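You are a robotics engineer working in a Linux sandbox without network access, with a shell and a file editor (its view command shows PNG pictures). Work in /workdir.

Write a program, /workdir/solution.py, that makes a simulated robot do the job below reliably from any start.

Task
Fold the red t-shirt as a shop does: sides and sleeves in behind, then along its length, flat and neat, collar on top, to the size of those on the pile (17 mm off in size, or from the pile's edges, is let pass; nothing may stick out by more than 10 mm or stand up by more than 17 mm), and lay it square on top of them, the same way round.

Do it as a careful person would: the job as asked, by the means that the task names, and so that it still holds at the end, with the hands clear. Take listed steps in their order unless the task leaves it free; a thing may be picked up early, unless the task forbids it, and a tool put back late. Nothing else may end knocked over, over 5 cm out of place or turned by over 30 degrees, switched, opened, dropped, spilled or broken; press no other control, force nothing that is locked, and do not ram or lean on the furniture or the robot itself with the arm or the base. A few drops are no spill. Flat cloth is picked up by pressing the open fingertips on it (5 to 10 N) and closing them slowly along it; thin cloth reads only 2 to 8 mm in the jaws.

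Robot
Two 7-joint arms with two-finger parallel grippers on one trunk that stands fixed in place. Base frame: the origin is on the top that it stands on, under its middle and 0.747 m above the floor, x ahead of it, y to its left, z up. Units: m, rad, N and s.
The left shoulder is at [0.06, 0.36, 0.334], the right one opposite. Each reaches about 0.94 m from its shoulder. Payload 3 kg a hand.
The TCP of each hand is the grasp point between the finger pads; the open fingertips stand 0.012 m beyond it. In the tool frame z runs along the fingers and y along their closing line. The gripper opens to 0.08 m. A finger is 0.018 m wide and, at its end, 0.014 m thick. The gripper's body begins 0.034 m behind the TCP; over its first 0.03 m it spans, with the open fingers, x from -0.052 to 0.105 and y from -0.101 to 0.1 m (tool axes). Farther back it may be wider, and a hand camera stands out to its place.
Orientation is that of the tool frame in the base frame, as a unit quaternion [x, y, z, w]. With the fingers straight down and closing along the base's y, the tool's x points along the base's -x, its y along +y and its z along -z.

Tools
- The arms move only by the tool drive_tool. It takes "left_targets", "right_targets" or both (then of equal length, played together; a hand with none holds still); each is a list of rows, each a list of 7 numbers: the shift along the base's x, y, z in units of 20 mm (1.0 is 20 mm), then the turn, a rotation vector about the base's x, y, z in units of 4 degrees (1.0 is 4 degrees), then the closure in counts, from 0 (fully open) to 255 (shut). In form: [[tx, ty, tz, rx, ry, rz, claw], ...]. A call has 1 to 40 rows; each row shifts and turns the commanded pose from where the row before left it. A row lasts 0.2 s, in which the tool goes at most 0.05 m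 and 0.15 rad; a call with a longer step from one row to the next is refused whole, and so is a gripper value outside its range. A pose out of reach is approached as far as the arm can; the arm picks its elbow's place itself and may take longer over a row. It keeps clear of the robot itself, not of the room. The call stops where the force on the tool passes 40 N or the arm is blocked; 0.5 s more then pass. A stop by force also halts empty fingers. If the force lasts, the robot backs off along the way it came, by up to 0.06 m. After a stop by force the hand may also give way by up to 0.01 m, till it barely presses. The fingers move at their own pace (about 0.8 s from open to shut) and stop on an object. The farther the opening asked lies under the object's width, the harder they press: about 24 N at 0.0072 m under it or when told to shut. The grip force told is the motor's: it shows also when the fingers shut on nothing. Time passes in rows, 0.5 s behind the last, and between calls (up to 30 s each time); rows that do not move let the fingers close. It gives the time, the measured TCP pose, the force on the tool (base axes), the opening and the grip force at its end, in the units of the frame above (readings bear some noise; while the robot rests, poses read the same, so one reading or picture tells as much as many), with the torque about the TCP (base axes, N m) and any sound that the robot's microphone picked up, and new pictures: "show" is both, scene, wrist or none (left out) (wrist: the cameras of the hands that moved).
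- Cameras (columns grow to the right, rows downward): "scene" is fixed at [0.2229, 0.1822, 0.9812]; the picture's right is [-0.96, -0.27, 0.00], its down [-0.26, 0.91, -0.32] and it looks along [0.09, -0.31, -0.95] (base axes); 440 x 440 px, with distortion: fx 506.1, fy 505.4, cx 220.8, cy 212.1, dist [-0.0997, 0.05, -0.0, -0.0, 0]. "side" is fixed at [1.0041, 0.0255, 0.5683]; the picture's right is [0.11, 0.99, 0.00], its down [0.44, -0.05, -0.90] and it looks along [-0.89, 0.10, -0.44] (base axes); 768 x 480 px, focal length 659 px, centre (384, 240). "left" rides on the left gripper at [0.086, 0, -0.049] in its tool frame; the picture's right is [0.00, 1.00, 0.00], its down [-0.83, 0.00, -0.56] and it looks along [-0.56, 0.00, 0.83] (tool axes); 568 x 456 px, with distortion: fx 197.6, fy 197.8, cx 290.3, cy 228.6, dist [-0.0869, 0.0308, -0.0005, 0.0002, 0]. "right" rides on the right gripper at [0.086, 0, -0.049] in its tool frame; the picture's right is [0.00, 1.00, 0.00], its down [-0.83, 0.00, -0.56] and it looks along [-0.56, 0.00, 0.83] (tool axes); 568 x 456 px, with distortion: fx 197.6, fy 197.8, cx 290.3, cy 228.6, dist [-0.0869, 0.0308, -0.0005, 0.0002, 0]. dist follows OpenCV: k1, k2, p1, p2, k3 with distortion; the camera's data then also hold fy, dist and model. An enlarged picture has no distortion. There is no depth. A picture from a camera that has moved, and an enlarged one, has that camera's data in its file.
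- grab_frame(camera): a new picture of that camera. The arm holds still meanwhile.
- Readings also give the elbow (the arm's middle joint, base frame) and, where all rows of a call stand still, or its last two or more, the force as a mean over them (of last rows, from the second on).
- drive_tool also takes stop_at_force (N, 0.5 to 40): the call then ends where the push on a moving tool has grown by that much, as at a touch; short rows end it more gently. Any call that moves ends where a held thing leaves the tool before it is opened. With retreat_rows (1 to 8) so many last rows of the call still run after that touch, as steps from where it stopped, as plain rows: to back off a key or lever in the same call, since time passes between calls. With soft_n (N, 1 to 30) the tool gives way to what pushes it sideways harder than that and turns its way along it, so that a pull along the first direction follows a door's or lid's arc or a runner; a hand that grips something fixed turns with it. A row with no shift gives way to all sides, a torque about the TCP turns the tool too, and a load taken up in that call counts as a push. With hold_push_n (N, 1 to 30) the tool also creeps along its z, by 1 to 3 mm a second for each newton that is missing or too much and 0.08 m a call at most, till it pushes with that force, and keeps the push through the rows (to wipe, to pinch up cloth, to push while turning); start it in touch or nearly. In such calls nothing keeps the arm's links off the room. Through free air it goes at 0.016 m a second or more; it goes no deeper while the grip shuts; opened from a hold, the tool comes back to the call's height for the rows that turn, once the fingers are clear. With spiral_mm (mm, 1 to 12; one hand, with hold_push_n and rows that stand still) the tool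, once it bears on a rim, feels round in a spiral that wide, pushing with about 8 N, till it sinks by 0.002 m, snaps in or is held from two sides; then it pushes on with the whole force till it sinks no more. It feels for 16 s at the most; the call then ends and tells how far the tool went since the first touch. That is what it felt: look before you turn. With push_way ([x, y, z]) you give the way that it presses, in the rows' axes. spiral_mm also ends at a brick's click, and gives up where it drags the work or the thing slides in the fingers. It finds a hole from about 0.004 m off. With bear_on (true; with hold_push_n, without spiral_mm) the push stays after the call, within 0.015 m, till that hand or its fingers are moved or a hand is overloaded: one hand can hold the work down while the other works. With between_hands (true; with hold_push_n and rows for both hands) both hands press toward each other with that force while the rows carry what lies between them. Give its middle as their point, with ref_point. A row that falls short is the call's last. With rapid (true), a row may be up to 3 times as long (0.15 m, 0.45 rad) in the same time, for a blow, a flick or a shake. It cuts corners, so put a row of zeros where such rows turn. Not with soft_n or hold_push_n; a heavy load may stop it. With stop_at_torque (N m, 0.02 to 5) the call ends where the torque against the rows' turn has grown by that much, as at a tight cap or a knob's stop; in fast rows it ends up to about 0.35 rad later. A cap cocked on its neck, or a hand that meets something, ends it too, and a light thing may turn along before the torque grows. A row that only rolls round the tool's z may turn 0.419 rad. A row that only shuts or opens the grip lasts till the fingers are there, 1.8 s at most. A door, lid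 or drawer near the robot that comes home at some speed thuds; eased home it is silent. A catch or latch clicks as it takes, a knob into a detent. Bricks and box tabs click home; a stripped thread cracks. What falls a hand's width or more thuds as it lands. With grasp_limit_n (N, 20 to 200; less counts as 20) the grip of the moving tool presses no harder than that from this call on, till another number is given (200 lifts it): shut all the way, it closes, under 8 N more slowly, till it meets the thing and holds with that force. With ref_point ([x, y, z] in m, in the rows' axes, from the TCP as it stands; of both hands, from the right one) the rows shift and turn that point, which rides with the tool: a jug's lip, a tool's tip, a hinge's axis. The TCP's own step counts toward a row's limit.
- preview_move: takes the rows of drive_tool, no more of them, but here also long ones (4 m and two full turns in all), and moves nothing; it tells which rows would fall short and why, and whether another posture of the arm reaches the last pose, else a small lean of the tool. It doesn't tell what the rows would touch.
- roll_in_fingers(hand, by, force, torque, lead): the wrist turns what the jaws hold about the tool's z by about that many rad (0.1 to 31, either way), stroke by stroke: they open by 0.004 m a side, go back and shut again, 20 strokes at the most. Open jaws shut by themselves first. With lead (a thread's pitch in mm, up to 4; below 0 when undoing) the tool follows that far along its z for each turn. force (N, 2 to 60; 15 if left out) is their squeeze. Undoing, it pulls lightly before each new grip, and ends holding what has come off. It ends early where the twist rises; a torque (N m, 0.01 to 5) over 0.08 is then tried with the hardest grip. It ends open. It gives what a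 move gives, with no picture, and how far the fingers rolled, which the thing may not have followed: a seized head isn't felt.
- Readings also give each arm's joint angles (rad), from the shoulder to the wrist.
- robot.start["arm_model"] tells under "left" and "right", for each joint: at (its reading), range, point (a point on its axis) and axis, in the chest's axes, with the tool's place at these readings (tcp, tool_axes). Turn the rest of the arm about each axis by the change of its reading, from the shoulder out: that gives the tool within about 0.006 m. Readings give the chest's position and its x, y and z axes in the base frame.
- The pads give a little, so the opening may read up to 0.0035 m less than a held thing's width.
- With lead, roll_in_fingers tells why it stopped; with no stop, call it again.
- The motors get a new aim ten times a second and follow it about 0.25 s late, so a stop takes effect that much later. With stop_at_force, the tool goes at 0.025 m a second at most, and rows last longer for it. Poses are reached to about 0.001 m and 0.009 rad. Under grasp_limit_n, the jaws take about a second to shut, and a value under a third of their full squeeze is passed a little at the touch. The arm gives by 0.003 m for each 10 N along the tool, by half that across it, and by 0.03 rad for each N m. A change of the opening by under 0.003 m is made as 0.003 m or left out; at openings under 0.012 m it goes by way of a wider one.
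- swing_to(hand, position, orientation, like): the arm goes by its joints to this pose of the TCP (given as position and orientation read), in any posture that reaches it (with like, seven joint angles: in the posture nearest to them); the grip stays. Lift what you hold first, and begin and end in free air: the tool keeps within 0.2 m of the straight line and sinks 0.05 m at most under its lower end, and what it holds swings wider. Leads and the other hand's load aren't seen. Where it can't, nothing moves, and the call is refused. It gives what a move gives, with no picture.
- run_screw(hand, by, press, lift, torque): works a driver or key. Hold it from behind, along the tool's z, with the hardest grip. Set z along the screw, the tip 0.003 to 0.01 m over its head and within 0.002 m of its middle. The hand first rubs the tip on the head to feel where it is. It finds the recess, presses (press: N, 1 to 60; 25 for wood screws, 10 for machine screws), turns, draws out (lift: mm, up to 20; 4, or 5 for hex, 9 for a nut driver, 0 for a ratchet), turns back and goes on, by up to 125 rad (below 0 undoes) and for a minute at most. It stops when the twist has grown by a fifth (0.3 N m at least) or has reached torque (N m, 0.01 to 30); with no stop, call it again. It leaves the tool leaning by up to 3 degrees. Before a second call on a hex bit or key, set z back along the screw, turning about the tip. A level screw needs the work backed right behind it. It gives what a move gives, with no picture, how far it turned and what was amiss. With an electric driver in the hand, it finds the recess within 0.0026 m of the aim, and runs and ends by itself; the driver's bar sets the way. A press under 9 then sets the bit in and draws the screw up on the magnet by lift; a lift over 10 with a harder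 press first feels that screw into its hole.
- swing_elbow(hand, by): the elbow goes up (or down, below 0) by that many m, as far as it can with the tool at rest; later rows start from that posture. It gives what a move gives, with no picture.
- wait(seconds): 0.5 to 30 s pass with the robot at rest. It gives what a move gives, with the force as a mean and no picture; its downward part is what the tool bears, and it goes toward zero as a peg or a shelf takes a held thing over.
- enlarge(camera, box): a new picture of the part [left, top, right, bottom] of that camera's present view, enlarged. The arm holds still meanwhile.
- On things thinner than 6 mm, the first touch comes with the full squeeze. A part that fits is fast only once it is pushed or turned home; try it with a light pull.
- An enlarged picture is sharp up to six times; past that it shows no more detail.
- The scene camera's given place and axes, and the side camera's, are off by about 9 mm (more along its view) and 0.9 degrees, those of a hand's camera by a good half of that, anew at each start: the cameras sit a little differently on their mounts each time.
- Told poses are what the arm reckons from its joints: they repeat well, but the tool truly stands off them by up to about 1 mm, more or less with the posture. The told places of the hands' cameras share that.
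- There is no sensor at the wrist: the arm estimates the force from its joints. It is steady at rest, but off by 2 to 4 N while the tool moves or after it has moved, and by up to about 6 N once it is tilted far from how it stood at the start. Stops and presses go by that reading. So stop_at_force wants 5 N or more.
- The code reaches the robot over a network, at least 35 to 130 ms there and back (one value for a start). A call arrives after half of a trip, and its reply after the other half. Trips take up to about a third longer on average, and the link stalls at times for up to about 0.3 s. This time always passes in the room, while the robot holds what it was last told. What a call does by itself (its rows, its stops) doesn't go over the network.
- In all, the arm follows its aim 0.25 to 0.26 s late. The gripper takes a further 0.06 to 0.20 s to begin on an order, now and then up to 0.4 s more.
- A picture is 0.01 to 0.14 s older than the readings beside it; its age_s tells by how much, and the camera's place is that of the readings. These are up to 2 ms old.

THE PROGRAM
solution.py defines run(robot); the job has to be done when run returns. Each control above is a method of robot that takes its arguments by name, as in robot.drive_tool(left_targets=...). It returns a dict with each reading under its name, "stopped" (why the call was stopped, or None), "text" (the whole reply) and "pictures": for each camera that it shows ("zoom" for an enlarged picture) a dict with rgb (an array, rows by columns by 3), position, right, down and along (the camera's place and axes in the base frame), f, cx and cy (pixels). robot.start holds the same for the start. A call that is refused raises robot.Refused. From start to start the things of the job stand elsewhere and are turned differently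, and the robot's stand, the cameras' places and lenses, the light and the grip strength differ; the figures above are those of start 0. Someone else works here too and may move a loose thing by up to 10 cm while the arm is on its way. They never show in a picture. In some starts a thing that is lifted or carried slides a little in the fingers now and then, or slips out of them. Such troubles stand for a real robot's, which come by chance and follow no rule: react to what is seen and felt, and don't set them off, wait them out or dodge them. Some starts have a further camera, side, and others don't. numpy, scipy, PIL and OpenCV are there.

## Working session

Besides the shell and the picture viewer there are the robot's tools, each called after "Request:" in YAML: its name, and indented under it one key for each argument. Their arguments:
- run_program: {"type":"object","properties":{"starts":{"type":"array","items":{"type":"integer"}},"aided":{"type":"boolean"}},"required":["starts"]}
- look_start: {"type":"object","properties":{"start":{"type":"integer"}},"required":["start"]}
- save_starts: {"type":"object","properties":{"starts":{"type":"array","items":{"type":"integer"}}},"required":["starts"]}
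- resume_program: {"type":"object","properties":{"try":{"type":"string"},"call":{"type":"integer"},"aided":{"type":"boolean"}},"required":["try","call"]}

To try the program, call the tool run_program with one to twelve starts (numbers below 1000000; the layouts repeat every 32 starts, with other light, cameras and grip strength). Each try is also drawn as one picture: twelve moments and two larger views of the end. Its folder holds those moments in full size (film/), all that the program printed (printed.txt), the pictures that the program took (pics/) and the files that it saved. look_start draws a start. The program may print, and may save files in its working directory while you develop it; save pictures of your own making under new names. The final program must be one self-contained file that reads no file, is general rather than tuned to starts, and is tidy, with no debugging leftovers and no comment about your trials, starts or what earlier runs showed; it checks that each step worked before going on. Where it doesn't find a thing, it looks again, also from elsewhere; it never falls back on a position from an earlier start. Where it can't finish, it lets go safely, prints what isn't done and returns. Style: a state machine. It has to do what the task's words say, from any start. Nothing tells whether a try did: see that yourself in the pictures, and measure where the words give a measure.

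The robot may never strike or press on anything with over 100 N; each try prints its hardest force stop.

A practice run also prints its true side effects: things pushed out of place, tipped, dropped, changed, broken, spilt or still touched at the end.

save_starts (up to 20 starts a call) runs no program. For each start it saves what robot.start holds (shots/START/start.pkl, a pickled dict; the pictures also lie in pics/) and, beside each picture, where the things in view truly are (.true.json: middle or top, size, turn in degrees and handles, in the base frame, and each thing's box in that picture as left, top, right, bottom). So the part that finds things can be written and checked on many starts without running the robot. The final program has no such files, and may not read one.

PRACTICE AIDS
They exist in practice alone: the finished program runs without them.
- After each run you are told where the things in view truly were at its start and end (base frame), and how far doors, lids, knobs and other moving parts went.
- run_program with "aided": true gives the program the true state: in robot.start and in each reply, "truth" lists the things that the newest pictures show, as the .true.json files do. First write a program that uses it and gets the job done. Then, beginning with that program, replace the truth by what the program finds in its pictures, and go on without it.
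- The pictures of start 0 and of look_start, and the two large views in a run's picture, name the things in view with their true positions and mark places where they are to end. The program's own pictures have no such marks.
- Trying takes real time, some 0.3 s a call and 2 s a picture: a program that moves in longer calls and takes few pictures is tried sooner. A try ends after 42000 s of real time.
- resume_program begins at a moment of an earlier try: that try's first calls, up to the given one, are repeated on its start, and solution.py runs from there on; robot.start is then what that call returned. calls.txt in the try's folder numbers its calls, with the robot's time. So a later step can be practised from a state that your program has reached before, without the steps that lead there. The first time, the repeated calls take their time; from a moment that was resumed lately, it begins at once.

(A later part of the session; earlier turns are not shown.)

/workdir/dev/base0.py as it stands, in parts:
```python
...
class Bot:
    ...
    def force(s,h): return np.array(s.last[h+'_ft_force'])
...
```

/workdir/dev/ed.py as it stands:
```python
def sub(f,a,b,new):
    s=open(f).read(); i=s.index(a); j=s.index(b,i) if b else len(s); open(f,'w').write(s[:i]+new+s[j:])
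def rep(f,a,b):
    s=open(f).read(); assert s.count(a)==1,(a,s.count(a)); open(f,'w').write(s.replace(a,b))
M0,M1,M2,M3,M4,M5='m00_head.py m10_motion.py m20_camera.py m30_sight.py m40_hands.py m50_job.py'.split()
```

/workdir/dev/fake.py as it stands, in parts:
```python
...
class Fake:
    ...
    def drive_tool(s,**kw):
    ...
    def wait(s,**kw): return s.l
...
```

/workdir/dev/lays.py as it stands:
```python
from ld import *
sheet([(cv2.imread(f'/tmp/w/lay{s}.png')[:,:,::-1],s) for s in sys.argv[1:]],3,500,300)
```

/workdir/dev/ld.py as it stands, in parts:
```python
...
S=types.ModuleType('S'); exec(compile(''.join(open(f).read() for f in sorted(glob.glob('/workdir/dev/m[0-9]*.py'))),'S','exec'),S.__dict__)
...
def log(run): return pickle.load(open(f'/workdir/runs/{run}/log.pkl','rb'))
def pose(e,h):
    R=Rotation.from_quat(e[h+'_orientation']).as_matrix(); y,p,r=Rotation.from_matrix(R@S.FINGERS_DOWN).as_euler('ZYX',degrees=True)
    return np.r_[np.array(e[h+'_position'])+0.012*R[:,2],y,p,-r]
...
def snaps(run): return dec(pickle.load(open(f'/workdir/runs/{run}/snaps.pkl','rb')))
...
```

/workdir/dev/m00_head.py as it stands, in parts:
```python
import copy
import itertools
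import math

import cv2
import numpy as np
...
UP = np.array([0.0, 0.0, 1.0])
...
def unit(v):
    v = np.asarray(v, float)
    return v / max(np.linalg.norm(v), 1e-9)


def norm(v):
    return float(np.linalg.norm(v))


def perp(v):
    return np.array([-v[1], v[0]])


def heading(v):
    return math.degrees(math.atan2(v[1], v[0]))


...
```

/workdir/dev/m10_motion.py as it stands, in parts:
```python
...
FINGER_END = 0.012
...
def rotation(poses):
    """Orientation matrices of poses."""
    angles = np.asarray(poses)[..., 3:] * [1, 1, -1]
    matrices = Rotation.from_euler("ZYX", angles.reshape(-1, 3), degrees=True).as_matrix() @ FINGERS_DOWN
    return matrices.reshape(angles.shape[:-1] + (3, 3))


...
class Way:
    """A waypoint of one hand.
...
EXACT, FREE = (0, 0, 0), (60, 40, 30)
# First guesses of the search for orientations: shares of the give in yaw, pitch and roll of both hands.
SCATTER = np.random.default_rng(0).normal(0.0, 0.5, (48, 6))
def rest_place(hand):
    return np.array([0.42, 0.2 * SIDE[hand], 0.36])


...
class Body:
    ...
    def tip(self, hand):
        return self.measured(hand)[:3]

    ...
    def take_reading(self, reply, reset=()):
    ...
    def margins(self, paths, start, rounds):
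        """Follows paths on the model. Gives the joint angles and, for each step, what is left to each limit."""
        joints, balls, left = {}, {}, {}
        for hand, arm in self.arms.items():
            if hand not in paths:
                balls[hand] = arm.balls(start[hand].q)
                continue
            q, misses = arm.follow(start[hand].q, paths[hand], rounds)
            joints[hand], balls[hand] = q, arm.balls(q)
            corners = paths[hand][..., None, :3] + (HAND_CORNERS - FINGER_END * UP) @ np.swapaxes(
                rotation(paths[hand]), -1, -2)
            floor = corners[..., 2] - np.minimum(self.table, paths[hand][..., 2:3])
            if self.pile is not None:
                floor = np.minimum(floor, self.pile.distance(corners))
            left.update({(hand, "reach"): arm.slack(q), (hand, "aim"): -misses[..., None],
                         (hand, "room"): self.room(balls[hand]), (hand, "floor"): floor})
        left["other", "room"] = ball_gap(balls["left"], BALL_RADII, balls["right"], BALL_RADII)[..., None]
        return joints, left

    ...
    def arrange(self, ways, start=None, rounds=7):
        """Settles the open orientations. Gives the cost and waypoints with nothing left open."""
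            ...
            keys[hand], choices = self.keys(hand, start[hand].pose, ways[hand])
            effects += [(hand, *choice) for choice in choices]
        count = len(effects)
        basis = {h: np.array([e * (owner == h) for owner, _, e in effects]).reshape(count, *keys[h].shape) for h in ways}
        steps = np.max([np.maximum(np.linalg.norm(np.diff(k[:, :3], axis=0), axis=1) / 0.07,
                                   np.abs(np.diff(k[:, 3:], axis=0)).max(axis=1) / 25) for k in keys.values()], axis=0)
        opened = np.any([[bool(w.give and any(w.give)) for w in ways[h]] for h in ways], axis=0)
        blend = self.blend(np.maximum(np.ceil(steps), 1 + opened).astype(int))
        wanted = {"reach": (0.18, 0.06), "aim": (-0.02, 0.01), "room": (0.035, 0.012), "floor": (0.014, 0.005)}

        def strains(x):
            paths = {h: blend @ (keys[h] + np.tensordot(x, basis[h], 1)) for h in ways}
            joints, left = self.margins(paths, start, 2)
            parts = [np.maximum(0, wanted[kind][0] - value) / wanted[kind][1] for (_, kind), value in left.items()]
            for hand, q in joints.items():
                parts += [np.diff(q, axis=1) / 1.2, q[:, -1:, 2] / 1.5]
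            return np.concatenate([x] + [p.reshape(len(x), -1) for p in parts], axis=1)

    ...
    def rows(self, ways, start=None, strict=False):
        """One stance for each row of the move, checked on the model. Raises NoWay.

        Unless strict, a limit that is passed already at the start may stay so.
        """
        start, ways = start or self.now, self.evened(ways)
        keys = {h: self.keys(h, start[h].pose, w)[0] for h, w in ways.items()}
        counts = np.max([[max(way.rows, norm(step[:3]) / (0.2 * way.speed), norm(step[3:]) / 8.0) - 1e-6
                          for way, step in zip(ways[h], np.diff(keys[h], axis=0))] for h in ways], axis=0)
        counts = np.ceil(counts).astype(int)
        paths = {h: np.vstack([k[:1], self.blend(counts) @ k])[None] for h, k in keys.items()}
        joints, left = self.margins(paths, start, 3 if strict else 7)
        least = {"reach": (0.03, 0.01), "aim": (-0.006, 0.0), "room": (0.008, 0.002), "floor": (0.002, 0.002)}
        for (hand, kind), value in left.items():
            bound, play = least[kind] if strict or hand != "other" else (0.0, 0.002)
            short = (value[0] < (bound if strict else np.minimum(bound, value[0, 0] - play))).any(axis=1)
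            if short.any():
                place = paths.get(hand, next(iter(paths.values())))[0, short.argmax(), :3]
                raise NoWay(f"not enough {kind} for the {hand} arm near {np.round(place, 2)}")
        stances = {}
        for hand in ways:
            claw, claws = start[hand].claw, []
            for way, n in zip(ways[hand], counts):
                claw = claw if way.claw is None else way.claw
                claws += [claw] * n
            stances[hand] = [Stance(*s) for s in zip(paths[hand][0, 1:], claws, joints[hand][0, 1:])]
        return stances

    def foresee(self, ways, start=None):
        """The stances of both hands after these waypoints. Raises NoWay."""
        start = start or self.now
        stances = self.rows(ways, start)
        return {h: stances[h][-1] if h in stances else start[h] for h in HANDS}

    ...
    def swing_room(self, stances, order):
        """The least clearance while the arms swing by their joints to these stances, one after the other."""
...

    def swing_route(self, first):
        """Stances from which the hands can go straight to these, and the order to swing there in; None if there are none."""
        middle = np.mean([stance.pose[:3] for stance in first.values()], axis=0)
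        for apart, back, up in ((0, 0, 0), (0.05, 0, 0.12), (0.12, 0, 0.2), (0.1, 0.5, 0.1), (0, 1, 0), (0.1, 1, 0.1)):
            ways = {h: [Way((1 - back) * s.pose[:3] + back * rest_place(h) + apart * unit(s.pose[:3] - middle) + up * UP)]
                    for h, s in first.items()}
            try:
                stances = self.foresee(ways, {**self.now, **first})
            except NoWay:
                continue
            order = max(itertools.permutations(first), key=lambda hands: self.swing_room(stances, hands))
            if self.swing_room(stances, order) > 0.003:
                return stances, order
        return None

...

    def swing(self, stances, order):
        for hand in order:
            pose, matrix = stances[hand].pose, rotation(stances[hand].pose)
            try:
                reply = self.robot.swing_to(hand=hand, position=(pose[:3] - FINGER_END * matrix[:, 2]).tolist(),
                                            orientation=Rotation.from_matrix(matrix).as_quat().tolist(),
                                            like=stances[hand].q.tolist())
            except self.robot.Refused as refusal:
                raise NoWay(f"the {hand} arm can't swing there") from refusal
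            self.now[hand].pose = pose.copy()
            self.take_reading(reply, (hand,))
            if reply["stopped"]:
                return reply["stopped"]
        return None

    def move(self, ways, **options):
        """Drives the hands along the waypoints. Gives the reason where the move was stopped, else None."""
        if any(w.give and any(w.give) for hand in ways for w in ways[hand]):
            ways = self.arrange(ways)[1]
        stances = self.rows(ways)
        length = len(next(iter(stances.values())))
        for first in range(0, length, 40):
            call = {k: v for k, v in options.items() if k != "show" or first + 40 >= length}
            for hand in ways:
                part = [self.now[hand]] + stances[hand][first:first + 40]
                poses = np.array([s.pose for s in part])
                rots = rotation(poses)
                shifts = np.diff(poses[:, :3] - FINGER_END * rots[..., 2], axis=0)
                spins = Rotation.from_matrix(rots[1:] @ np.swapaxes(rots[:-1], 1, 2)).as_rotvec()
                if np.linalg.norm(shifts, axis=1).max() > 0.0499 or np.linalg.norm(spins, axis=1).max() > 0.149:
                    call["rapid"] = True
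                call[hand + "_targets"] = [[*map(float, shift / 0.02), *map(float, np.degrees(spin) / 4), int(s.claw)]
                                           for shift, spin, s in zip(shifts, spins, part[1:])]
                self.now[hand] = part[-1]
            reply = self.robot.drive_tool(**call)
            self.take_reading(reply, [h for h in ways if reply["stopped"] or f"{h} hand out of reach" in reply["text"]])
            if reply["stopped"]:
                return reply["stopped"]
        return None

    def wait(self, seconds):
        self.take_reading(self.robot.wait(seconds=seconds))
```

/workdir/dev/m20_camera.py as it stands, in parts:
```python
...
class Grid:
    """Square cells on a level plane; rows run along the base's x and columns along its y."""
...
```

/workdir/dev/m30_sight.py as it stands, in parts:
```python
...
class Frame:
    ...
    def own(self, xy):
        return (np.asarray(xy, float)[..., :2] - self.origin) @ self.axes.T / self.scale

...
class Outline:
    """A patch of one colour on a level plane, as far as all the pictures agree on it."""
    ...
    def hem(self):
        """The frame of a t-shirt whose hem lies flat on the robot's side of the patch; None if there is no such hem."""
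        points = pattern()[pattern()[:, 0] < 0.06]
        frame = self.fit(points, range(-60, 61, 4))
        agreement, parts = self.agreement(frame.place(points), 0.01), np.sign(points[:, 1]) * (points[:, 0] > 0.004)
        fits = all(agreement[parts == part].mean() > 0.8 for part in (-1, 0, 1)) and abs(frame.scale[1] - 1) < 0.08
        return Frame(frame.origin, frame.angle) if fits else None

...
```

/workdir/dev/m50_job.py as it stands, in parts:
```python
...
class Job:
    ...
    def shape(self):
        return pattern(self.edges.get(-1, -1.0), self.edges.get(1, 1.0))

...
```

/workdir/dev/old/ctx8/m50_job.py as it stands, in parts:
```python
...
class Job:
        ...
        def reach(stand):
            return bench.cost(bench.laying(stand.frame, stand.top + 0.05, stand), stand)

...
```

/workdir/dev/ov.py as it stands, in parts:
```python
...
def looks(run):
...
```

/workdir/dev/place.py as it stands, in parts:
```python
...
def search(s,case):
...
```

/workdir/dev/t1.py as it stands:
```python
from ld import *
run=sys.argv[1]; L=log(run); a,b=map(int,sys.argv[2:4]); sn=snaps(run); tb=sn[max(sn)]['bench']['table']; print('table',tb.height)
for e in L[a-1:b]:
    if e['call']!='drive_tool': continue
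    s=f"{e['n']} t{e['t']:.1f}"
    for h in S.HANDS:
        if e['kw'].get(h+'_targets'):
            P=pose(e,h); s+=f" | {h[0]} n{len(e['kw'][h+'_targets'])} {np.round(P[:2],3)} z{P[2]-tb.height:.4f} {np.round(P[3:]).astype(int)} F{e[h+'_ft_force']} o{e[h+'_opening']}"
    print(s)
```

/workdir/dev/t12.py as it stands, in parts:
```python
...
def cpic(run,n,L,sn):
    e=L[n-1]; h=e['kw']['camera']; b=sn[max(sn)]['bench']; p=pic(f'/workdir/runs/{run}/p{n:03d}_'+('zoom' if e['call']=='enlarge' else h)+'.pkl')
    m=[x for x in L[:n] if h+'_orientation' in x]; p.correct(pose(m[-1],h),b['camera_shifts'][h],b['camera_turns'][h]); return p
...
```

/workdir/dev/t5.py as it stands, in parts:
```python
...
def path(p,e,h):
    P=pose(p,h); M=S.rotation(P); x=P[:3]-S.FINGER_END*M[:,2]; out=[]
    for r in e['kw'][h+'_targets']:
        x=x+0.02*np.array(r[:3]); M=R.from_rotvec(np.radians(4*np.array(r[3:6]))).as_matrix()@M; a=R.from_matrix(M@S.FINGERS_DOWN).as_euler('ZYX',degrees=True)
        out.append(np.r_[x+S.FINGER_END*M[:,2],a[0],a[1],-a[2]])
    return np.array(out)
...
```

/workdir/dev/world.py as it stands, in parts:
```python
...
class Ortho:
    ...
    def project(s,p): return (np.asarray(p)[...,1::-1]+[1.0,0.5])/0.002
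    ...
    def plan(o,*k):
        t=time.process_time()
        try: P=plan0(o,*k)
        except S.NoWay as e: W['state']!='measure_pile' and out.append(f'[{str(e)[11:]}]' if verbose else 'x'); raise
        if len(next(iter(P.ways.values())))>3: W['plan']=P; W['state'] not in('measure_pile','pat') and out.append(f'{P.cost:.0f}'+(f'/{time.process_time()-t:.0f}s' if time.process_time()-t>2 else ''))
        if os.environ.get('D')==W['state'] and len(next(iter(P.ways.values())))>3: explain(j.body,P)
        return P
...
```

View /workdir/v/a.png

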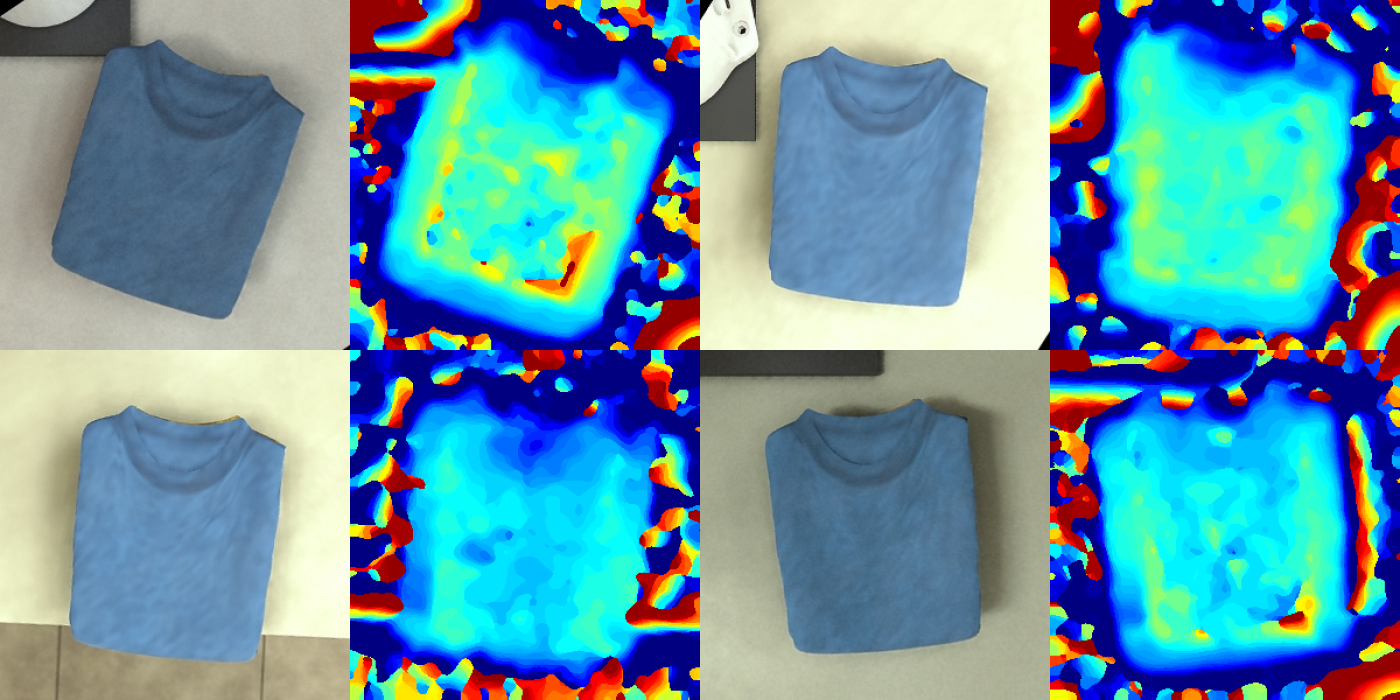

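```bash
cd /workdir/dev; cat > t13.py <<'E'
from t12 import *
import ov
ims=[]
for run in sorted(os.path.basename(d) for d in glob.glob('/workdir/runs/073_*')):
    L=log(run); sn=snaps(run); tb=sn[max(sn)]['bench']['table']
    for ns in ((2,3),(35,36)):
        ps=[cpic(run,n,L,sn) for n in ns]; out=[]
        fars=tb.far+np.arange(-0.04,0.0401,0.002)
        for a in (-0.3,0,0.3):
            al=a+np.arange(-0.1,0.1,0.005); xy=fars[:,None,None]*tb.normal+al[:,None]*S.perp(tb.normal); r=[]
            for p in ps:
                px=p.project(np.dstack([xy,np.full(xy.shape[:2],tb.height)])).astype(np.float32); t=np.log(cv2.remap(p.rgb,px[...,0],px[...,1],1).astype(float)+12)
                g=np.median(np.linalg.norm(np.gradient(t,axis=0),axis=2),axis=1); r.append(int(round(1000*(fars[g.argmax()]-tb.far))))
            out.append(r)
        print(run,ns,round(S.heading(tb.normal)),round(tb.far,3),out)
for run in ('073_start171','073_start175'):
    for n,ps,b,T,grips in ov.looks(run)[1:]:
        tb=b['table']; z=tb.height+0.005; r=S.Outline(ps,S.is_red,z,tb,S.Grid(*S.WORK_AREA,0.005)); o=S.Outline(ps,S.is_red,z,tb,S.Grid(r.points.min(0)-.05,r.points.max(0)+.05,0.0015)); f=o.hem()
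        if f is not None:
            c=np.array(T['own_corners'])[:,:2]; pm=o.grid.xy[o.mask&(o.plain<0)]
            print(run,n,'printed',round(o.printed*1e4),np.round(f.own(pm.mean(0)),3) if len(pm) else '', 'back up' if f.own(c[1])[1]>0 else 'FRONT')
E
python3 t13.py; python3 ov.py 3 073_start171:4,5,6 073_start175:3,4,5,6,7 073_start169:-5
```

```text
073_start160 (2, 3) 1 0.524 [[16, 16], [20, 20], [24, 24]]
073_start160 (35, 36) 1 0.524 [[16, 16], [18, 20], [24, 24]]
073_start162 (2, 3) -14 0.432 [[6, 8], [10, 12], [14, 16]]
073_start162 (35, 36) -14 0.432 [[8, 8], [10, 12], [14, 16]]
073_start164 (2, 3) 12 0.668 [[12, 14], [14, 14], [14, 16]]
073_start164 (35, 36) 12 0.668 [[12, 14], [14, 14], [14, 16]]
073_start169 (2, 3) -3 0.464 [[6, 8], [4, 6], [2, 4]]
073_start169 (35, 36) -3 0.464 [[8, 8], [4, 6], [2, 4]]
073_start171 (2, 3) -9 0.412 [[-6, -4], [-2, 0], [2, 4]]
073_start171 (35, 36) -9 0.412 [[-6, -2], [-2, 0], [2, 2]]
073_start175 (2, 3) -13 0.4 [[0, 0], [2, 2], [4, 2]]
073_start175 (35, 36) -13 0.4 [[2, 2], [2, 2], [4, 2]]
073_start171 90 printed 0  back up
073_start171 103 printed 0  back up
073_start171 121 printed 0  back up
073_start171 157 printed 32 [0.169 0.009] back up
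073_start171 192 printed 9 [0.232 0.   ] FRONT
073_start171 205 printed 23 [ 0.239 -0.016] FRONT
073_start171 221 printed 32 [ 0.248 -0.007] FRONT
073_start175 73 printed 15 [0.183 0.008] back up
073_start175 86 printed 15 [0.179 0.011] back up
073_start175 102 printed 0  back up
073_start175 117 printed 0  back up
073_start175 131 printed 0  back up
```

View /workdir/v/a.png

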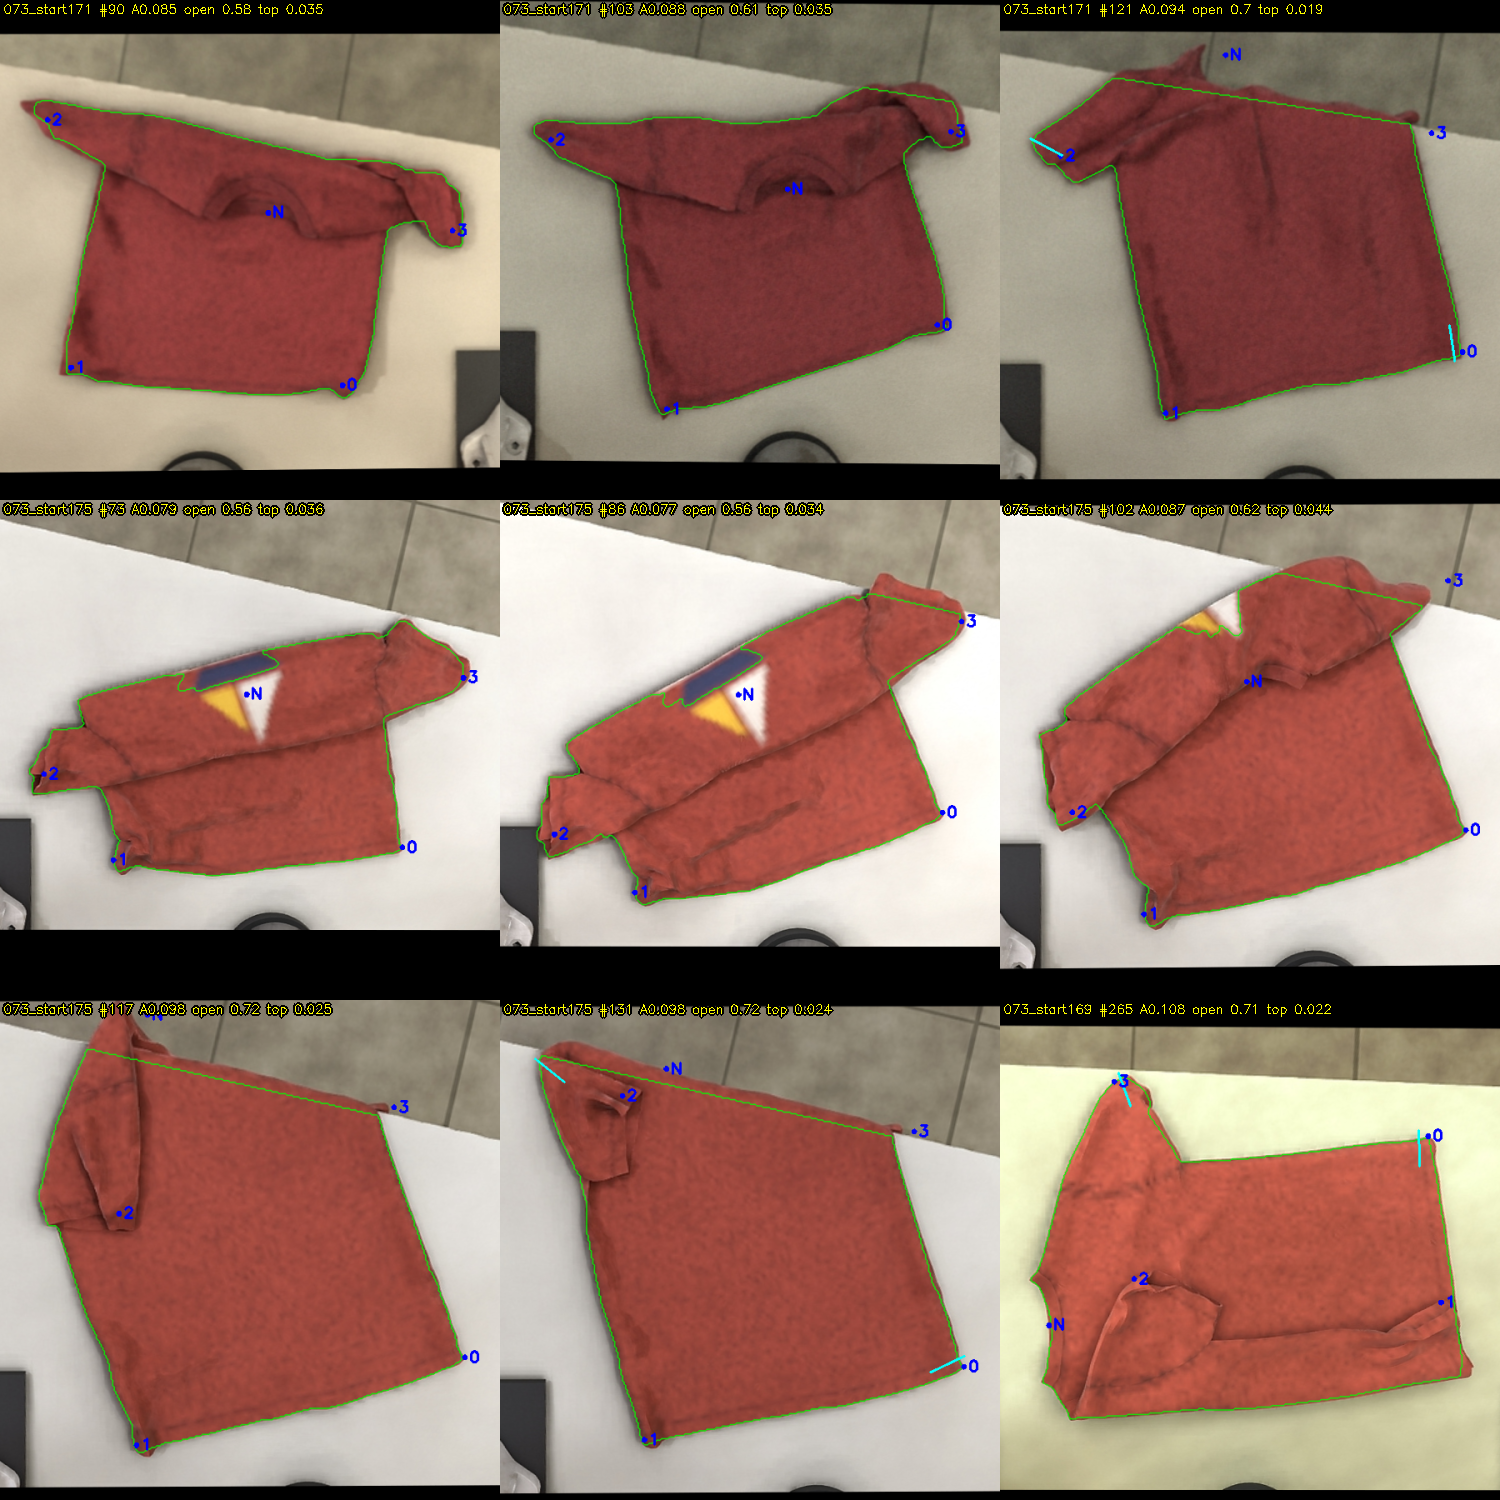

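```bash
cd /workdir/dev; for r in 060_start68 061_start112 061_start103 073_start160 073_start169; do grep -A3 ") carry" ../runs/$r/notes.txt | grep plan | cut -c1-220; done; python3 t1.py 073_start169 358 366; cat fin.py all.sh some.sh; python3 fin.py 061_start112 073_start160 073_start169
```

```text
   plan 2 cost 14.2 l [0.361, 0.095][-150, -20]->[0.327, -0.29, 0.077][-80, -19, 0] r [0.273, 0.05][39, -14]->[0.344, -0.389, 0.077][107, -20, -1]
   plan 1 cost 50.5 l [0.27, -0.04][-23, -9]->[0.368, 0.505, 0.071][-98, -16, 2] r [0.366, -0.069][157, -22]->[0.377, 0.406, 0.071][83, -29, -4]
   plan 0 cost 16.1 l [0.289, 0.106][-103, -19]->[0.403, -0.133, 0.073][-103, -18, -1] r [0.271, 0.008][81, -16]->[0.379, -0.23, 0.073][85, -22, -6]
   plan 0 cost 23.7 l [0.443, 0.038][-115, -20]->[0.353, 0.524, 0.069][-121, -21, 7] r [0.429, -0.061][79, -6]->[0.322, 0.429, 0.069][68, -19, -1]
   plan 0 cost 52.8 l [0.245, -0.037][-18, -12]->[0.437, 0.369, 0.08][-90, -20, 5] r [0.341, -0.065][-7, 38]->[0.427, 0.27, 0.08][-52, 28, -6]
table -0.0024752402850689885
359 t542.6 | l n6 [ 0.249 -0.038] z0.0185 [-18 -12   0] F[-0.5, 1.1, 0.9] o0.0777 | r n6 [ 0.335 -0.064] z0.0200 [-7 38  0] F[-1.5, -1.1, 3.2] o0.078
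360 t543.5 | l n1 [ 0.25  -0.038] z0.0163 [-18 -12   0] F[0.7, 1.4, 0.3] o0.0777 | r n1 [ 0.335 -0.064] z0.0178 [-7 38  0] F[-1.0, -1.3, 4.8] o0.078
361 t544.3 | l n1 [ 0.249 -0.038] z0.0138 [-18 -12   0] F[0.1, 1.3, 1.6] o0.0777 | r n1 [ 0.335 -0.064] z0.0162 [-8 38  0] F[-0.5, -0.9, 5.4] o0.078
362 t545.1 | l n1 [ 0.249 -0.038] z0.0112 [-18 -12   0] F[1.6, 2.4, 3.0] o0.0777
363 t546.0 | l n1 [ 0.249 -0.038] z0.0098 [-18 -12   0] F[-0.2, 2.4, 5.3] o0.0777
364 t551.9 | l n13 [ 0.249 -0.038] z0.0184 [-18 -12   0] F[2.0, 0.8, 0.4] o0.0122 | r n13 [ 0.335 -0.064] z0.0252 [-8 38  0] F[-2.6, -0.1, -0.5] o0.0107
365 t560.5 | l n39 [0.435 0.369] z0.0821 [-90 -20   6] F[-1.6, -5.5, -0.2] o0.0113 | r n39 [0.427 0.273] z0.0850 [-52  28  -6] F[-0.2, 5.2, 2.7] o0.0104
366 t563.8 | l n4 [0.434 0.338] z0.1843 [-90 -11   9] F[0.9, 0.0, 1.6] o0.0783 | r n4 [0.426 0.217] z0.1623 [-47  19  -2] F[-0.3, 0.1, 0.4] o0.0777
"""fin.py run...: last three zooms, first rectified in the true pile's frame"""
from top import *
ims=[]; runs=[os.path.basename(d) for a in sys.argv[1:] for d in sorted(glob.glob(f'../runs/{a}*'))]
for run in runs:
    L=log(run); tr=lambda n:[t for e in L for t in e.get('truth') or [] if n in t['name']]
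    if 'check_pile' not in open(f'../runs/{run}/notes.txt').read(): continue
    T,B=tr('red')[-1],tr('blue')[-1]; z=[e for e in L if e['call']=='enlarge'][-3:]; p,b=P(run,z[0]['n'],z[0]['kw']['camera'])
    f=S.Frame(B['centre'][:2],B['yaw']+90); im,txt=rect(p,f,B['foot_top_z'][1]+0.012); txt=f"{run} top {T['top_z']-B['foot_top_z'][1]:.3f}\n"+txt
    print(txt.replace('\n',' '),'| corners',np.round(1000*f.own(np.array(T['corners']))).astype(int).tolist(),'centre',np.round(1000*f.own(np.array(T['centre']))))
    ims+=[(im,txt)]+([] if os.environ.get('T') else [raw(f"../runs/{run}/p{e['n']:03d}_zoom.pkl")['rgb'][::-1,::-1] for e in z[1:]])
sheet(ims,4,375,400) if os.environ.get('T') else sheet(ims,3,450,360)
cd /workdir/dev; export OMP_NUM_THREADS=1 OPENBLAS_NUM_THREADS=1
timeout 1500 python3 world.py $(seq 0 2 31) > /tmp/w/a0.txt 2>&1 & timeout 1500 python3 world.py $(seq 1 2 31) > /tmp/w/a1.txt 2>&1; wait; sort -n /tmp/w/a0.txt /tmp/w/a1.txt
python3 -c "
from ld import *
sheet([(cv2.imread(f'/tmp/w/lay{s}.png')[:,:,::-1],str(s)) for s in range(32)],5,320,192)"
cd /workdir/dev; export OMP_NUM_THREADS=1 OPENBLAS_NUM_THREADS=1
echo "$@" | tr ' ' '\n' | xargs -P2 -n1 python3 world.py | sort -n | sed 's/draw_out/draw/g;s/fold_//g' | cut -c1-260; python3 lays.py "$@"
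061_start112 top 0.034 size [221, 186] fold -9 collar 1 right -9 left 5 | corners [[-99, -83], [101, -79], [103, 99], [-87, 89]] centre [-4.  8.]
073_start160 top 0.050 size [228, 211] fold -9 collar 8 right 8 left 15 | corners [[119, -42], [81, 105], [-102, 79], [-71, -100]] centre [-6.  8.]
073_start169 top 0.040 size [227, 202] fold -4 collar 1 right -1 left 14 | corners [[-85, -92], [103, -71], [99, 107], [-109, 78]] centre [-2.  9.]
```

View /workdir/v/a.png

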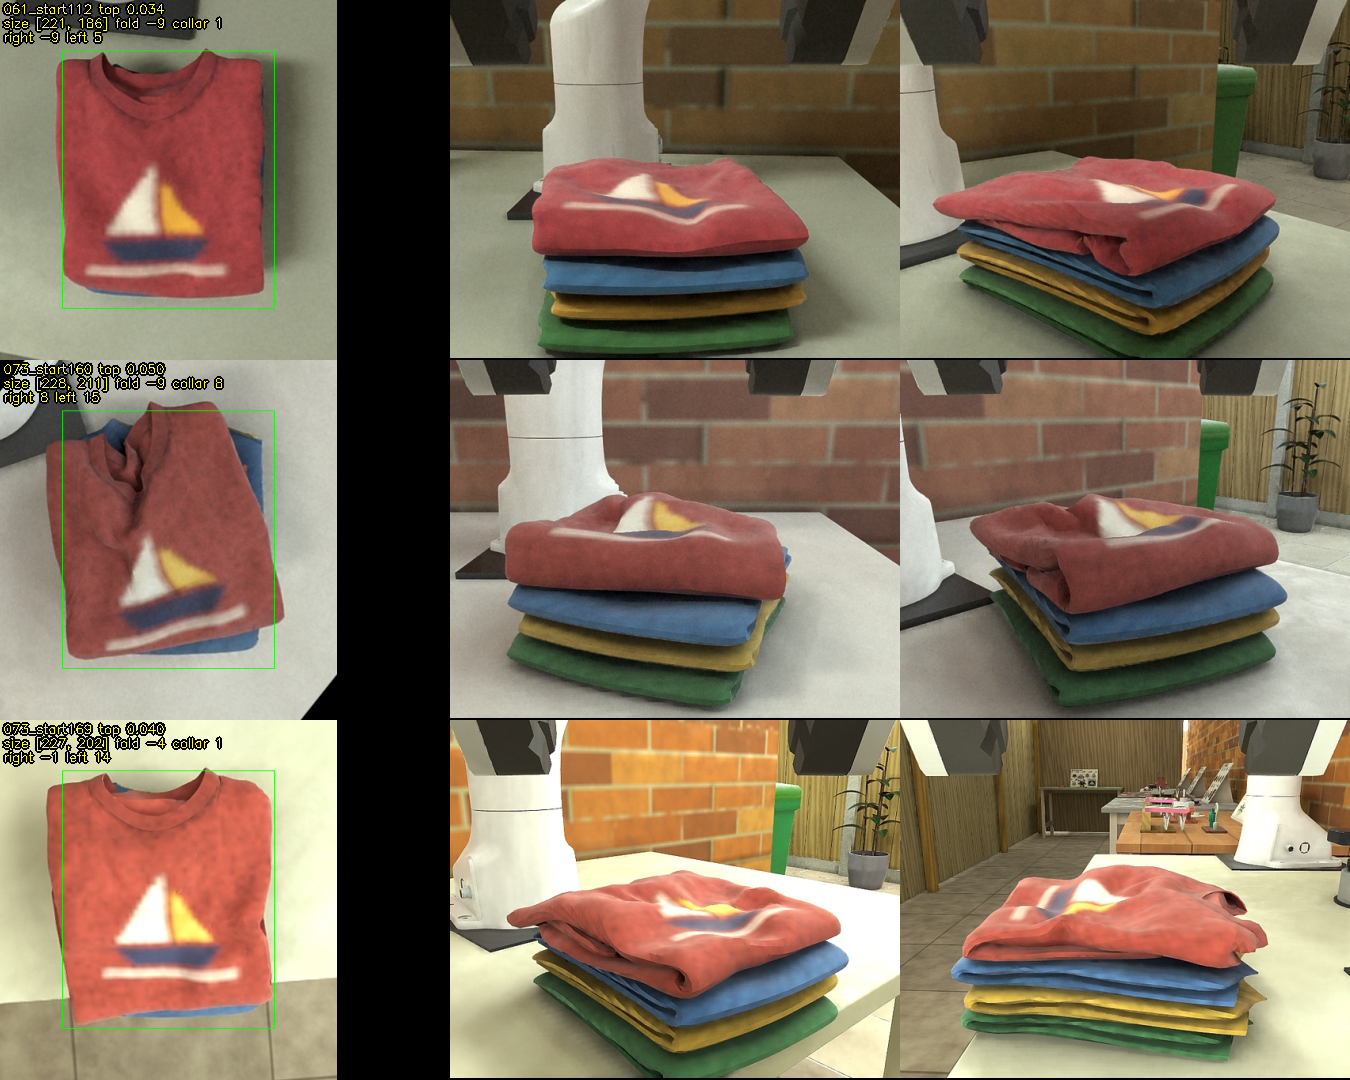

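```bash
cd /workdir/dev; cat > /tmp/w/p1.py <<'E'
import sys; sys.path.insert(0,'/workdir/dev')
from ed import *
rep(M0,"import math\n","import math\nimport re\n")
# ---- motion
rep(M1,'''        left["other", "room"] =''','''        left["other", "gap"] =''')
rep(M1,'''        wanted = {"reach": (0.18, 0.06), "aim": (-0.02, 0.01), "room": (0.035, 0.012), "floor": (0.014, 0.005)}
''','')
rep(M1,"np.maximum(0, wanted[kind][0] - value) / wanted[kind][1]","np.maximum(0, MARGINS[kind][0] - value) / MARGINS[kind][1]")
sub(M1,'''        least = {"reach"''','''            if short.any():''','''        for (hand, kind), value in left.items():
            _, step, planned, least = MARGINS[kind]
            short = (value[0] < (planned if strict else np.minimum(least, value[0, 0] - step / 5))).any(axis=1)
''')
rep(M1,'''# First guesses of''','''# What has to be left to each limit: to be at ease, the step that makes a unit of strain, in a plan, and at the least.
MARGINS = {"reach": (0.18, 0.06, 0.04, 0.02), "aim": (-0.02, 0.01, -0.006, -0.008), "room": (0.035, 0.012, 0.008, -0.004),
           "gap": (0.035, 0.01, 0.014, 0.0), "floor": (0.014, 0.005, 0.002, 0.0)}
# First guesses of''')
sub(M1,"    def swing_route(self","    def swing(self",'''    def swing_routes(self, first):
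        """Stances from which the hands can go straight to these, each with the order to swing there in."""
        middle = np.mean([stance.pose[:3] for stance in first.values()], axis=0)
        for apart, back, up in ((0, 0, 0), (0.05, 0, 0.12), (0.12, 0, 0.2), (0.1, 0.5, 0.1), (0, 1, 0), (0.1, 1, 0.1)):
            ways = {h: [Way((1 - back) * s.pose[:3] + back * rest_place(h) + apart * unit(s.pose[:3] - middle) + up * UP)]
                    for h, s in first.items()}
            try:
                stances = self.foresee(ways, {**self.now, **first})
            except NoWay:
                continue
            order = max(itertools.permutations(first), key=lambda hands: self.swing_room(stances, hands))
            if self.swing_room(stances, order) > 0.003:
                yield stances, order

    def begin(self, plan):
        """Takes the hands to a plan's first waypoints: straight where that leaves the arms at ease, else by swings."""
        for hand, stance in plan.first.items():
            self.now[hand].pose[3] += 360 * round((stance.pose[3] - self.now[hand].pose[3]) / 360)
        first = {h: w[:1] for h, w in plan.ways.items()}
        with contextlib.suppress(NoWay):
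            self.rows(plan.ways, self.foresee(first), strict=True)
            if self.arrange(plan.ways)[0] < 1.3 * plan.cost + 8:
                return self.move(first)
        for route in self.swing_routes(plan.first):
            with contextlib.suppress(NoWay):
                stopped = self.swing(*route)
                arrived = all(norm(self.now[h].pose[:3] - w[0].tip) < 0.005 for h, w in first.items())
                return stopped if stopped or arrived else self.move(first)
        self.rows(plan.ways)
        return self.move(first)

''')
rep(M0,"import copy\n","import contextlib\nimport copy\n")
sub(M1,"    def move(self, ways","    def wait(self",'''    def move(self, ways, jolts=0, **options):
        """Drives the hands along the waypoints. Gives the reason where the move was stopped, else None.

        The move goes on after a row that fell a little short, and after so many stops by force.
        """
        if any(w.give and any(w.give) for hand in ways for w in ways[hand]):
            ways = self.arrange(ways)[1]
        stances = self.rows(ways)
        while any(stances.values()):
            reply = self.drive({hand: rows[:40] for hand, rows in stances.items()}, options)
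            jolt = re.search(r"row (\\d+).*passed its limit", reply["stopped"] or "")
            short = re.search(r"out of reach.*row (\\d+)", reply["text"])
            self.take_reading(reply, ways if reply["stopped"] or short else ())
            jolts -= bool(jolt)
            if reply["stopped"] and not (jolt and jolts >= 0):
                return reply["stopped"]
            done = int(jolt[1]) - 1 if jolt else int(short[1]) if short else 40
            if short and any(norm(self.tip(h) - rows[:done][-1].pose[:3]) > 0.035 for h, rows in stances.items() if done):
                return "a hand fell short"
            stances = {hand: rows[done:] for hand, rows in stances.items()}
        return None

    def drive(self, stances, options):
        call = dict(options)
        for hand, rows in stances.items():
            poses = np.array([s.pose for s in [self.now[hand]] + rows])
            rots = rotation(poses)
            shifts = np.diff(poses[:, :3] - FINGER_END * rots[..., 2], axis=0)
            spins = Rotation.from_matrix(rots[1:] @ np.swapaxes(rots[:-1], 1, 2)).as_rotvec()
            if np.linalg.norm(shifts, axis=1).max() > 0.0499 or np.linalg.norm(spins, axis=1).max() > 0.149:
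                call["rapid"] = True
            call[hand + "_targets"] = [[*map(float, shift / 0.02), *map(float, np.degrees(spin) / 4), int(s.claw)]
                                       for shift, spin, s in zip(shifts, spins, rows)]
            self.now[hand] = rows[-1]
        return self.robot.drive_tool(**call)
@@''')
sub(M1,"@@",None,"")
E
python3 /tmp/w/p1.py; grep -n "\.wait(" m[0-9]*.py; cat world.py; cat fake.py | head -70
```

```text
"""offline stand-in with scripted cloth: python3 world.py layouts..."""
from ld import *
import fake,time,traceback,math
S.print=lambda *a:None
T0=pickle.load(open('/workdir/dev/truth0.pkl','rb'))
HEAP=np.array([[0.088,-0.086],[0.1,-0.09],[0.105,0.01],[0.085,0.07],[0.005,0.112],[-0.07,0.08],[-0.11,0.02],[-0.1,-0.07],[0.02,-0.09]])
class Ortho:
    def __init__(s,polys):
        s.rgb=np.full((900,1000,3),190,np.uint8); s.size=np.array([1000,900]); s.position=np.array([.3,0,5.])
        for p,c in polys: cv2.fillPoly(s.rgb,[np.int32(s.project(p)*8)],c,cv2.LINE_AA,3)
    def project(s,p): return (np.asarray(p)[...,1::-1]+[1.0,0.5])/0.002
    def unhidden(s,p): return np.ones(p.shape[:-1],bool)
def job(s):
    r=fake.Fake(S,s); j=S.Job(r)
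    P=pickle.load(open(glob.glob(f'/workdir/runs/0*_start{s}/survey.pkl')[0],'rb'))['pictures']
    j.bench.picture=lambda h,data=None:S.Picture(P[h]); j.survey(); j.body.table=j.bench.table.height; j.bench.rest(); return j
def rigid(a,b,p):
    t=S.heading(b[1]-b[0])-S.heading(a[1]-a[0]); return S.Frame(b.mean(0),t).place(p-a.mean(0))
def explain(body,P):
    st={**body.now,**P.first}; paths={h:np.array([[*w.tip,w.yaw,w.pitch,w.roll] for w in v])[None] for h,v in P.ways.items()}; J,left=body.margins(paths,st,8)
    for i in range(len(next(iter(P.ways.values())))):
        print('  ',*[f"{h[0]} {np.round(p[0,i,:3],2).tolist()}{np.round(p[0,i,3:]).astype(int).tolist()}" for h,p in paths.items()],*[f"{h[0]}.{k}{v[0,i].argmin()}={v[0,i].min():.3f}" for (h,k),v in left.items() if v[0,i].min()<dict(reach=.18,aim=-.02,room=.035,floor=.014)[k]])
def play(s,verbose=False):
    j=job(s); b=j.bench; t=T0[s]['red t-shirt']; c=np.array(t['centre'][:2]); out=[]; shots=[]
    W=dict(poly=S.Frame(c,S.heading(np.array(t['own_corners'][3][:2])-c)+44).place(HEAP),state=None)
    if s==4: b.pile.frame=S.Frame(b.pile.frame.place([.22,0]),b.pile.frame.angle-180)
    pl=lambda:b.pile.frame.place(S.packet_pattern()-[(.22-b.pile.size[0])/2,0]); pile=pl()
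    b.picture=lambda h,data=None:Ortho([(pl(),(60,100,150)),(W['poly'],(150,60,50))]+[(W['poly'].mean(0)+0.025*np.array([[1,1],[1,-1],[-1,-1],[-1,1]]),(200,200,200))]*W.get('print',0)); b.enlarged=lambda h,p,_:p
    b.pile.measure_height=lambda *a:None
    def after(ways):
        st=W['state']; a=np.array([w[2].tip[:2] for w in W['plan'].ways.values()]); e=np.array([w[-3].tip[:2] for w in ways.values()]); w=next(iter(ways.values()))
        if st=='gather': W['poly']=W['poly']+e[0]-a[0]
        elif st in('draw_out','turn_round'): W['poly']=S.Frame(e[0],S.heading(e[0]-w[-6].tip[:2])).place([[0.012,0],[-0.2,0.08],[-0.42,0.11],[-0.43,0.02],[-0.45,0.02],[-0.475,-0.06],[-0.35,-0.1]])
        elif st=='spread':
            f=S.Frame(e.mean(0),S.heading(e[0]-e[1])-90); p=S.pattern(); o=np.mean([v[1].tip[:2] for v in ways.values()],0); p[:,0]=np.minimum(p[:,0],(0.34+S.norm(o-e.mean(0))-0.02)/2); W['poly']=S.Frame(o,f.angle).place(p+[0.02,0])
        elif st=='smooth': W['poly']=j.frame.place(S.pattern())
        elif st in('fold_side','fold_length'):
            n=S.unit((a-e).sum(0)); p=W['poly']+0.011*n; cut=((a+e)/2@n).mean()+0.003; W['poly']=p-np.maximum(p@n-cut,0)[:,None]*n
            if st=='fold_length':
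                W['print']=1
                f=S.Frame(W['poly'].mean(0),S.heading(-n)); o=f.own(W['poly']); W['poly']=f.place(S.pattern(-.0905,.0905,S.LENGTH-.235)-[S.LENGTH-.235-o[:,0].min(),-(o[:,1].min()+o[:,1].max())/2])
        elif st=='slide': W['poly']=rigid(a,e,W['poly']) if len(a)==2 else W['poly']+e[0]-a[0]
        elif st=='carry': W['poly']=pl()
        elif st=='return_pile': W['poly']=W['poly']+e[0]-a[0]
        shots.append((W['poly'].copy(),a,e,st))
    for name in('carry','push'):
        if hasattr(b,name): setattr(b,name,(lambda f:lambda ways,*k:(f(ways,*k),after(ways if isinstance(ways,dict) else ways.ways))[0])(getattr(b,name)))
    press0=b.press
    def press(ways,t): j.bench.robot.floor=next(iter(ways.values())).tip[2]; r=press0(ways,t); j.bench.robot.floor=-0.006; return r
    b.press=press
    plan0=j.body.plan
    def plan(o,*k):
        t=time.process_time()
        try: P=plan0(o,*k)
        except S.NoWay as e: W['state']!='measure_pile' and out.append(f'[{str(e)[11:]}]' if verbose else 'x'); raise
        if len(next(iter(P.ways.values())))>3: W['plan']=P; W['state'] not in('measure_pile','pat') and out.append(f'{P.cost:.0f}'+(f'/{time.process_time()-t:.0f}s' if time.process_time()-t>2 else ''))
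        if os.environ.get('D')==W['state'] and len(next(iter(P.ways.values())))>3: explain(j.body,P)
        return P
    j.body.plan=plan; state=j.make_room
    try:
        for _ in range(int(os.environ.get("N",44))):
            if not state: break
            W['state']=state.__name__
            if not state.__name__.startswith(('inspect','check','make_room','measure','finish')): out.append(state.__name__)
            if state.__name__=='slide': out.append(f'({S.wrap(j.goal.angle-j.frame.angle):.0f})')
            if state.__name__==os.environ.get('U'): break
            if state.__name__=='fetch_pile': out.append(str(j.shift.tolist()))
            m=b.pile.middle; state=state()
            if W['state']=='make_room' and j.home is not None: out.append(f'room{np.round(b.pile.middle,2).tolist()}')
    except S.Trouble as e: out.append(f'!!! {e} '+' '.join(f.name for f in traceback.extract_tb(e.__traceback__)[2:]))
    print(s,*out,flush=True)
    im=Ortho([(np.array([b.table.normal*(b.table.far+d)+S.perp(b.table.normal)*w for d,w in((0,1),(0,-1),(1,-1),(1,1))]),(90,90,90)),(pile,(60,100,150))]+[(np.array([[x,y*k] for x,y in((-.1,.26),(.16,.26),(.16,.46),(-.1,.46))]),(30,30,30)) for k in(1,-1)]+[(np.array([0.06*S.direction(a) for a in range(0,360,30)]),(30,30,30))])
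    for i,(p,a,e,st) in enumerate(shots): cv2.polylines(im.rgb,[np.int32(im.project(p))],1,{'g':(0,0,0),'d':(255,255,0),'s':(0,160,0),'l':(255,0,0),'f':(0,0,255)}.get(dict(slide='x',smooth='l').get(st,st[0]),(255,0,255)),2)
    cv2.imwrite(f'/tmp/w/lay{s}.png',im.rgb[200:620,150:850][::-1,::-1,::-1])
if __name__=='__main__':
    for s in map(int,sys.argv[1:]): play(s,os.environ.get('V'))
"""kinematic stand-in for dry runs"""
import pickle, numpy as np, json
from scipy.spatial.transform import Rotation
class Fake:
    fake=True
    class Refused(Exception): pass
    def __init__(s,S,start=0):
        s.S=S; s.start=pickle.load(open(f'/workdir/shots/{start}/start.pkl','rb'))
        s.start['truth']=json.load(open(f'/workdir/shots/{start}/pics/000_scene.true.json'))['things']
        s.l={k:v for k,v in s.start.items() if k not in('pictures','arm_model')}
        s.arms={h:S.Arm(s.start['arm_model'][h],np.array(s.start['chest position'])) for h in S.HANDS}; s.floor=float(__import__("os").environ.get("Z",-0.006)); s.sunk=dict(left=0,right=0)
    def drive_tool(s,**kw):
        l=dict(s.l); n=0; l['stopped']=None
        for h in s.S.HANDS:
            rows=kw.get(h+'_targets')
            if not rows: continue
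            p=np.array(l[h+'_position'])-[0,0,s.sunk[h]]; R=Rotation.from_quat(l[h+'_orientation']).as_matrix(); q=np.array(l[h+'_joint angles']); path=[]
            for r in rows:
                p=p+np.array(r[:3])*0.02; R=Rotation.from_rotvec(np.radians(r[3:6])*4).as_matrix()@R
                if 'stop_at_force' in kw and (p+0.012*R[:,2])[2]<s.floor: p[2]=s.floor-0.012*R[2,2]; l['stopped']='the push grew by as much as was asked'; p[2]+=0.002
                e=Rotation.from_matrix(R@s.S.FINGERS_DOWN).as_euler('ZYX',degrees=True); path.append(np.r_[p+0.012*R[:,2],e*[1,1,-1]])
            q=s.arms[h].follow(q,np.array([path]),4)[0][0,-1]
            s.sunk[h]=max(0,s.floor+0.002-(p+0.012*R[:,2])[2]); l[h+'_position']=list(p+[0,0,s.sunk[h]]); l[h+'_orientation']=list(Rotation.from_matrix(R).as_quat()); l[h+'_joint angles']=list(q); l[h+'_opening']=max(0.003,0.08*(1-rows[-1][6]/255)); n=len(rows)
        l['t']=round(l['t']+0.5+0.2*n,1); l['text']=''; s.l=l; return l
    def enlarge(s,**kw): return s.l
    def grab_frame(s,**kw): return s.l
    def wait(s,**kw): return s.l
    def swing_to(s,hand,position,orientation,like):
        l=dict(s.l); R=Rotation.from_quat(orientation).as_matrix(); e=Rotation.from_matrix(R@s.S.FINGERS_DOWN).as_euler('ZYX',degrees=True)
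        q=s.arms[hand].follow(np.array(like),np.r_[np.array(position)+0.012*R[:,2],e*[1,1,-1]][None,None],30)[0][0,-1]
        l[hand+'_position']=list(position); l[hand+'_orientation']=list(orientation); l[hand+'_joint angles']=list(q); l['t']+=2.8; l['stopped']=None; s.l=l; return l
```

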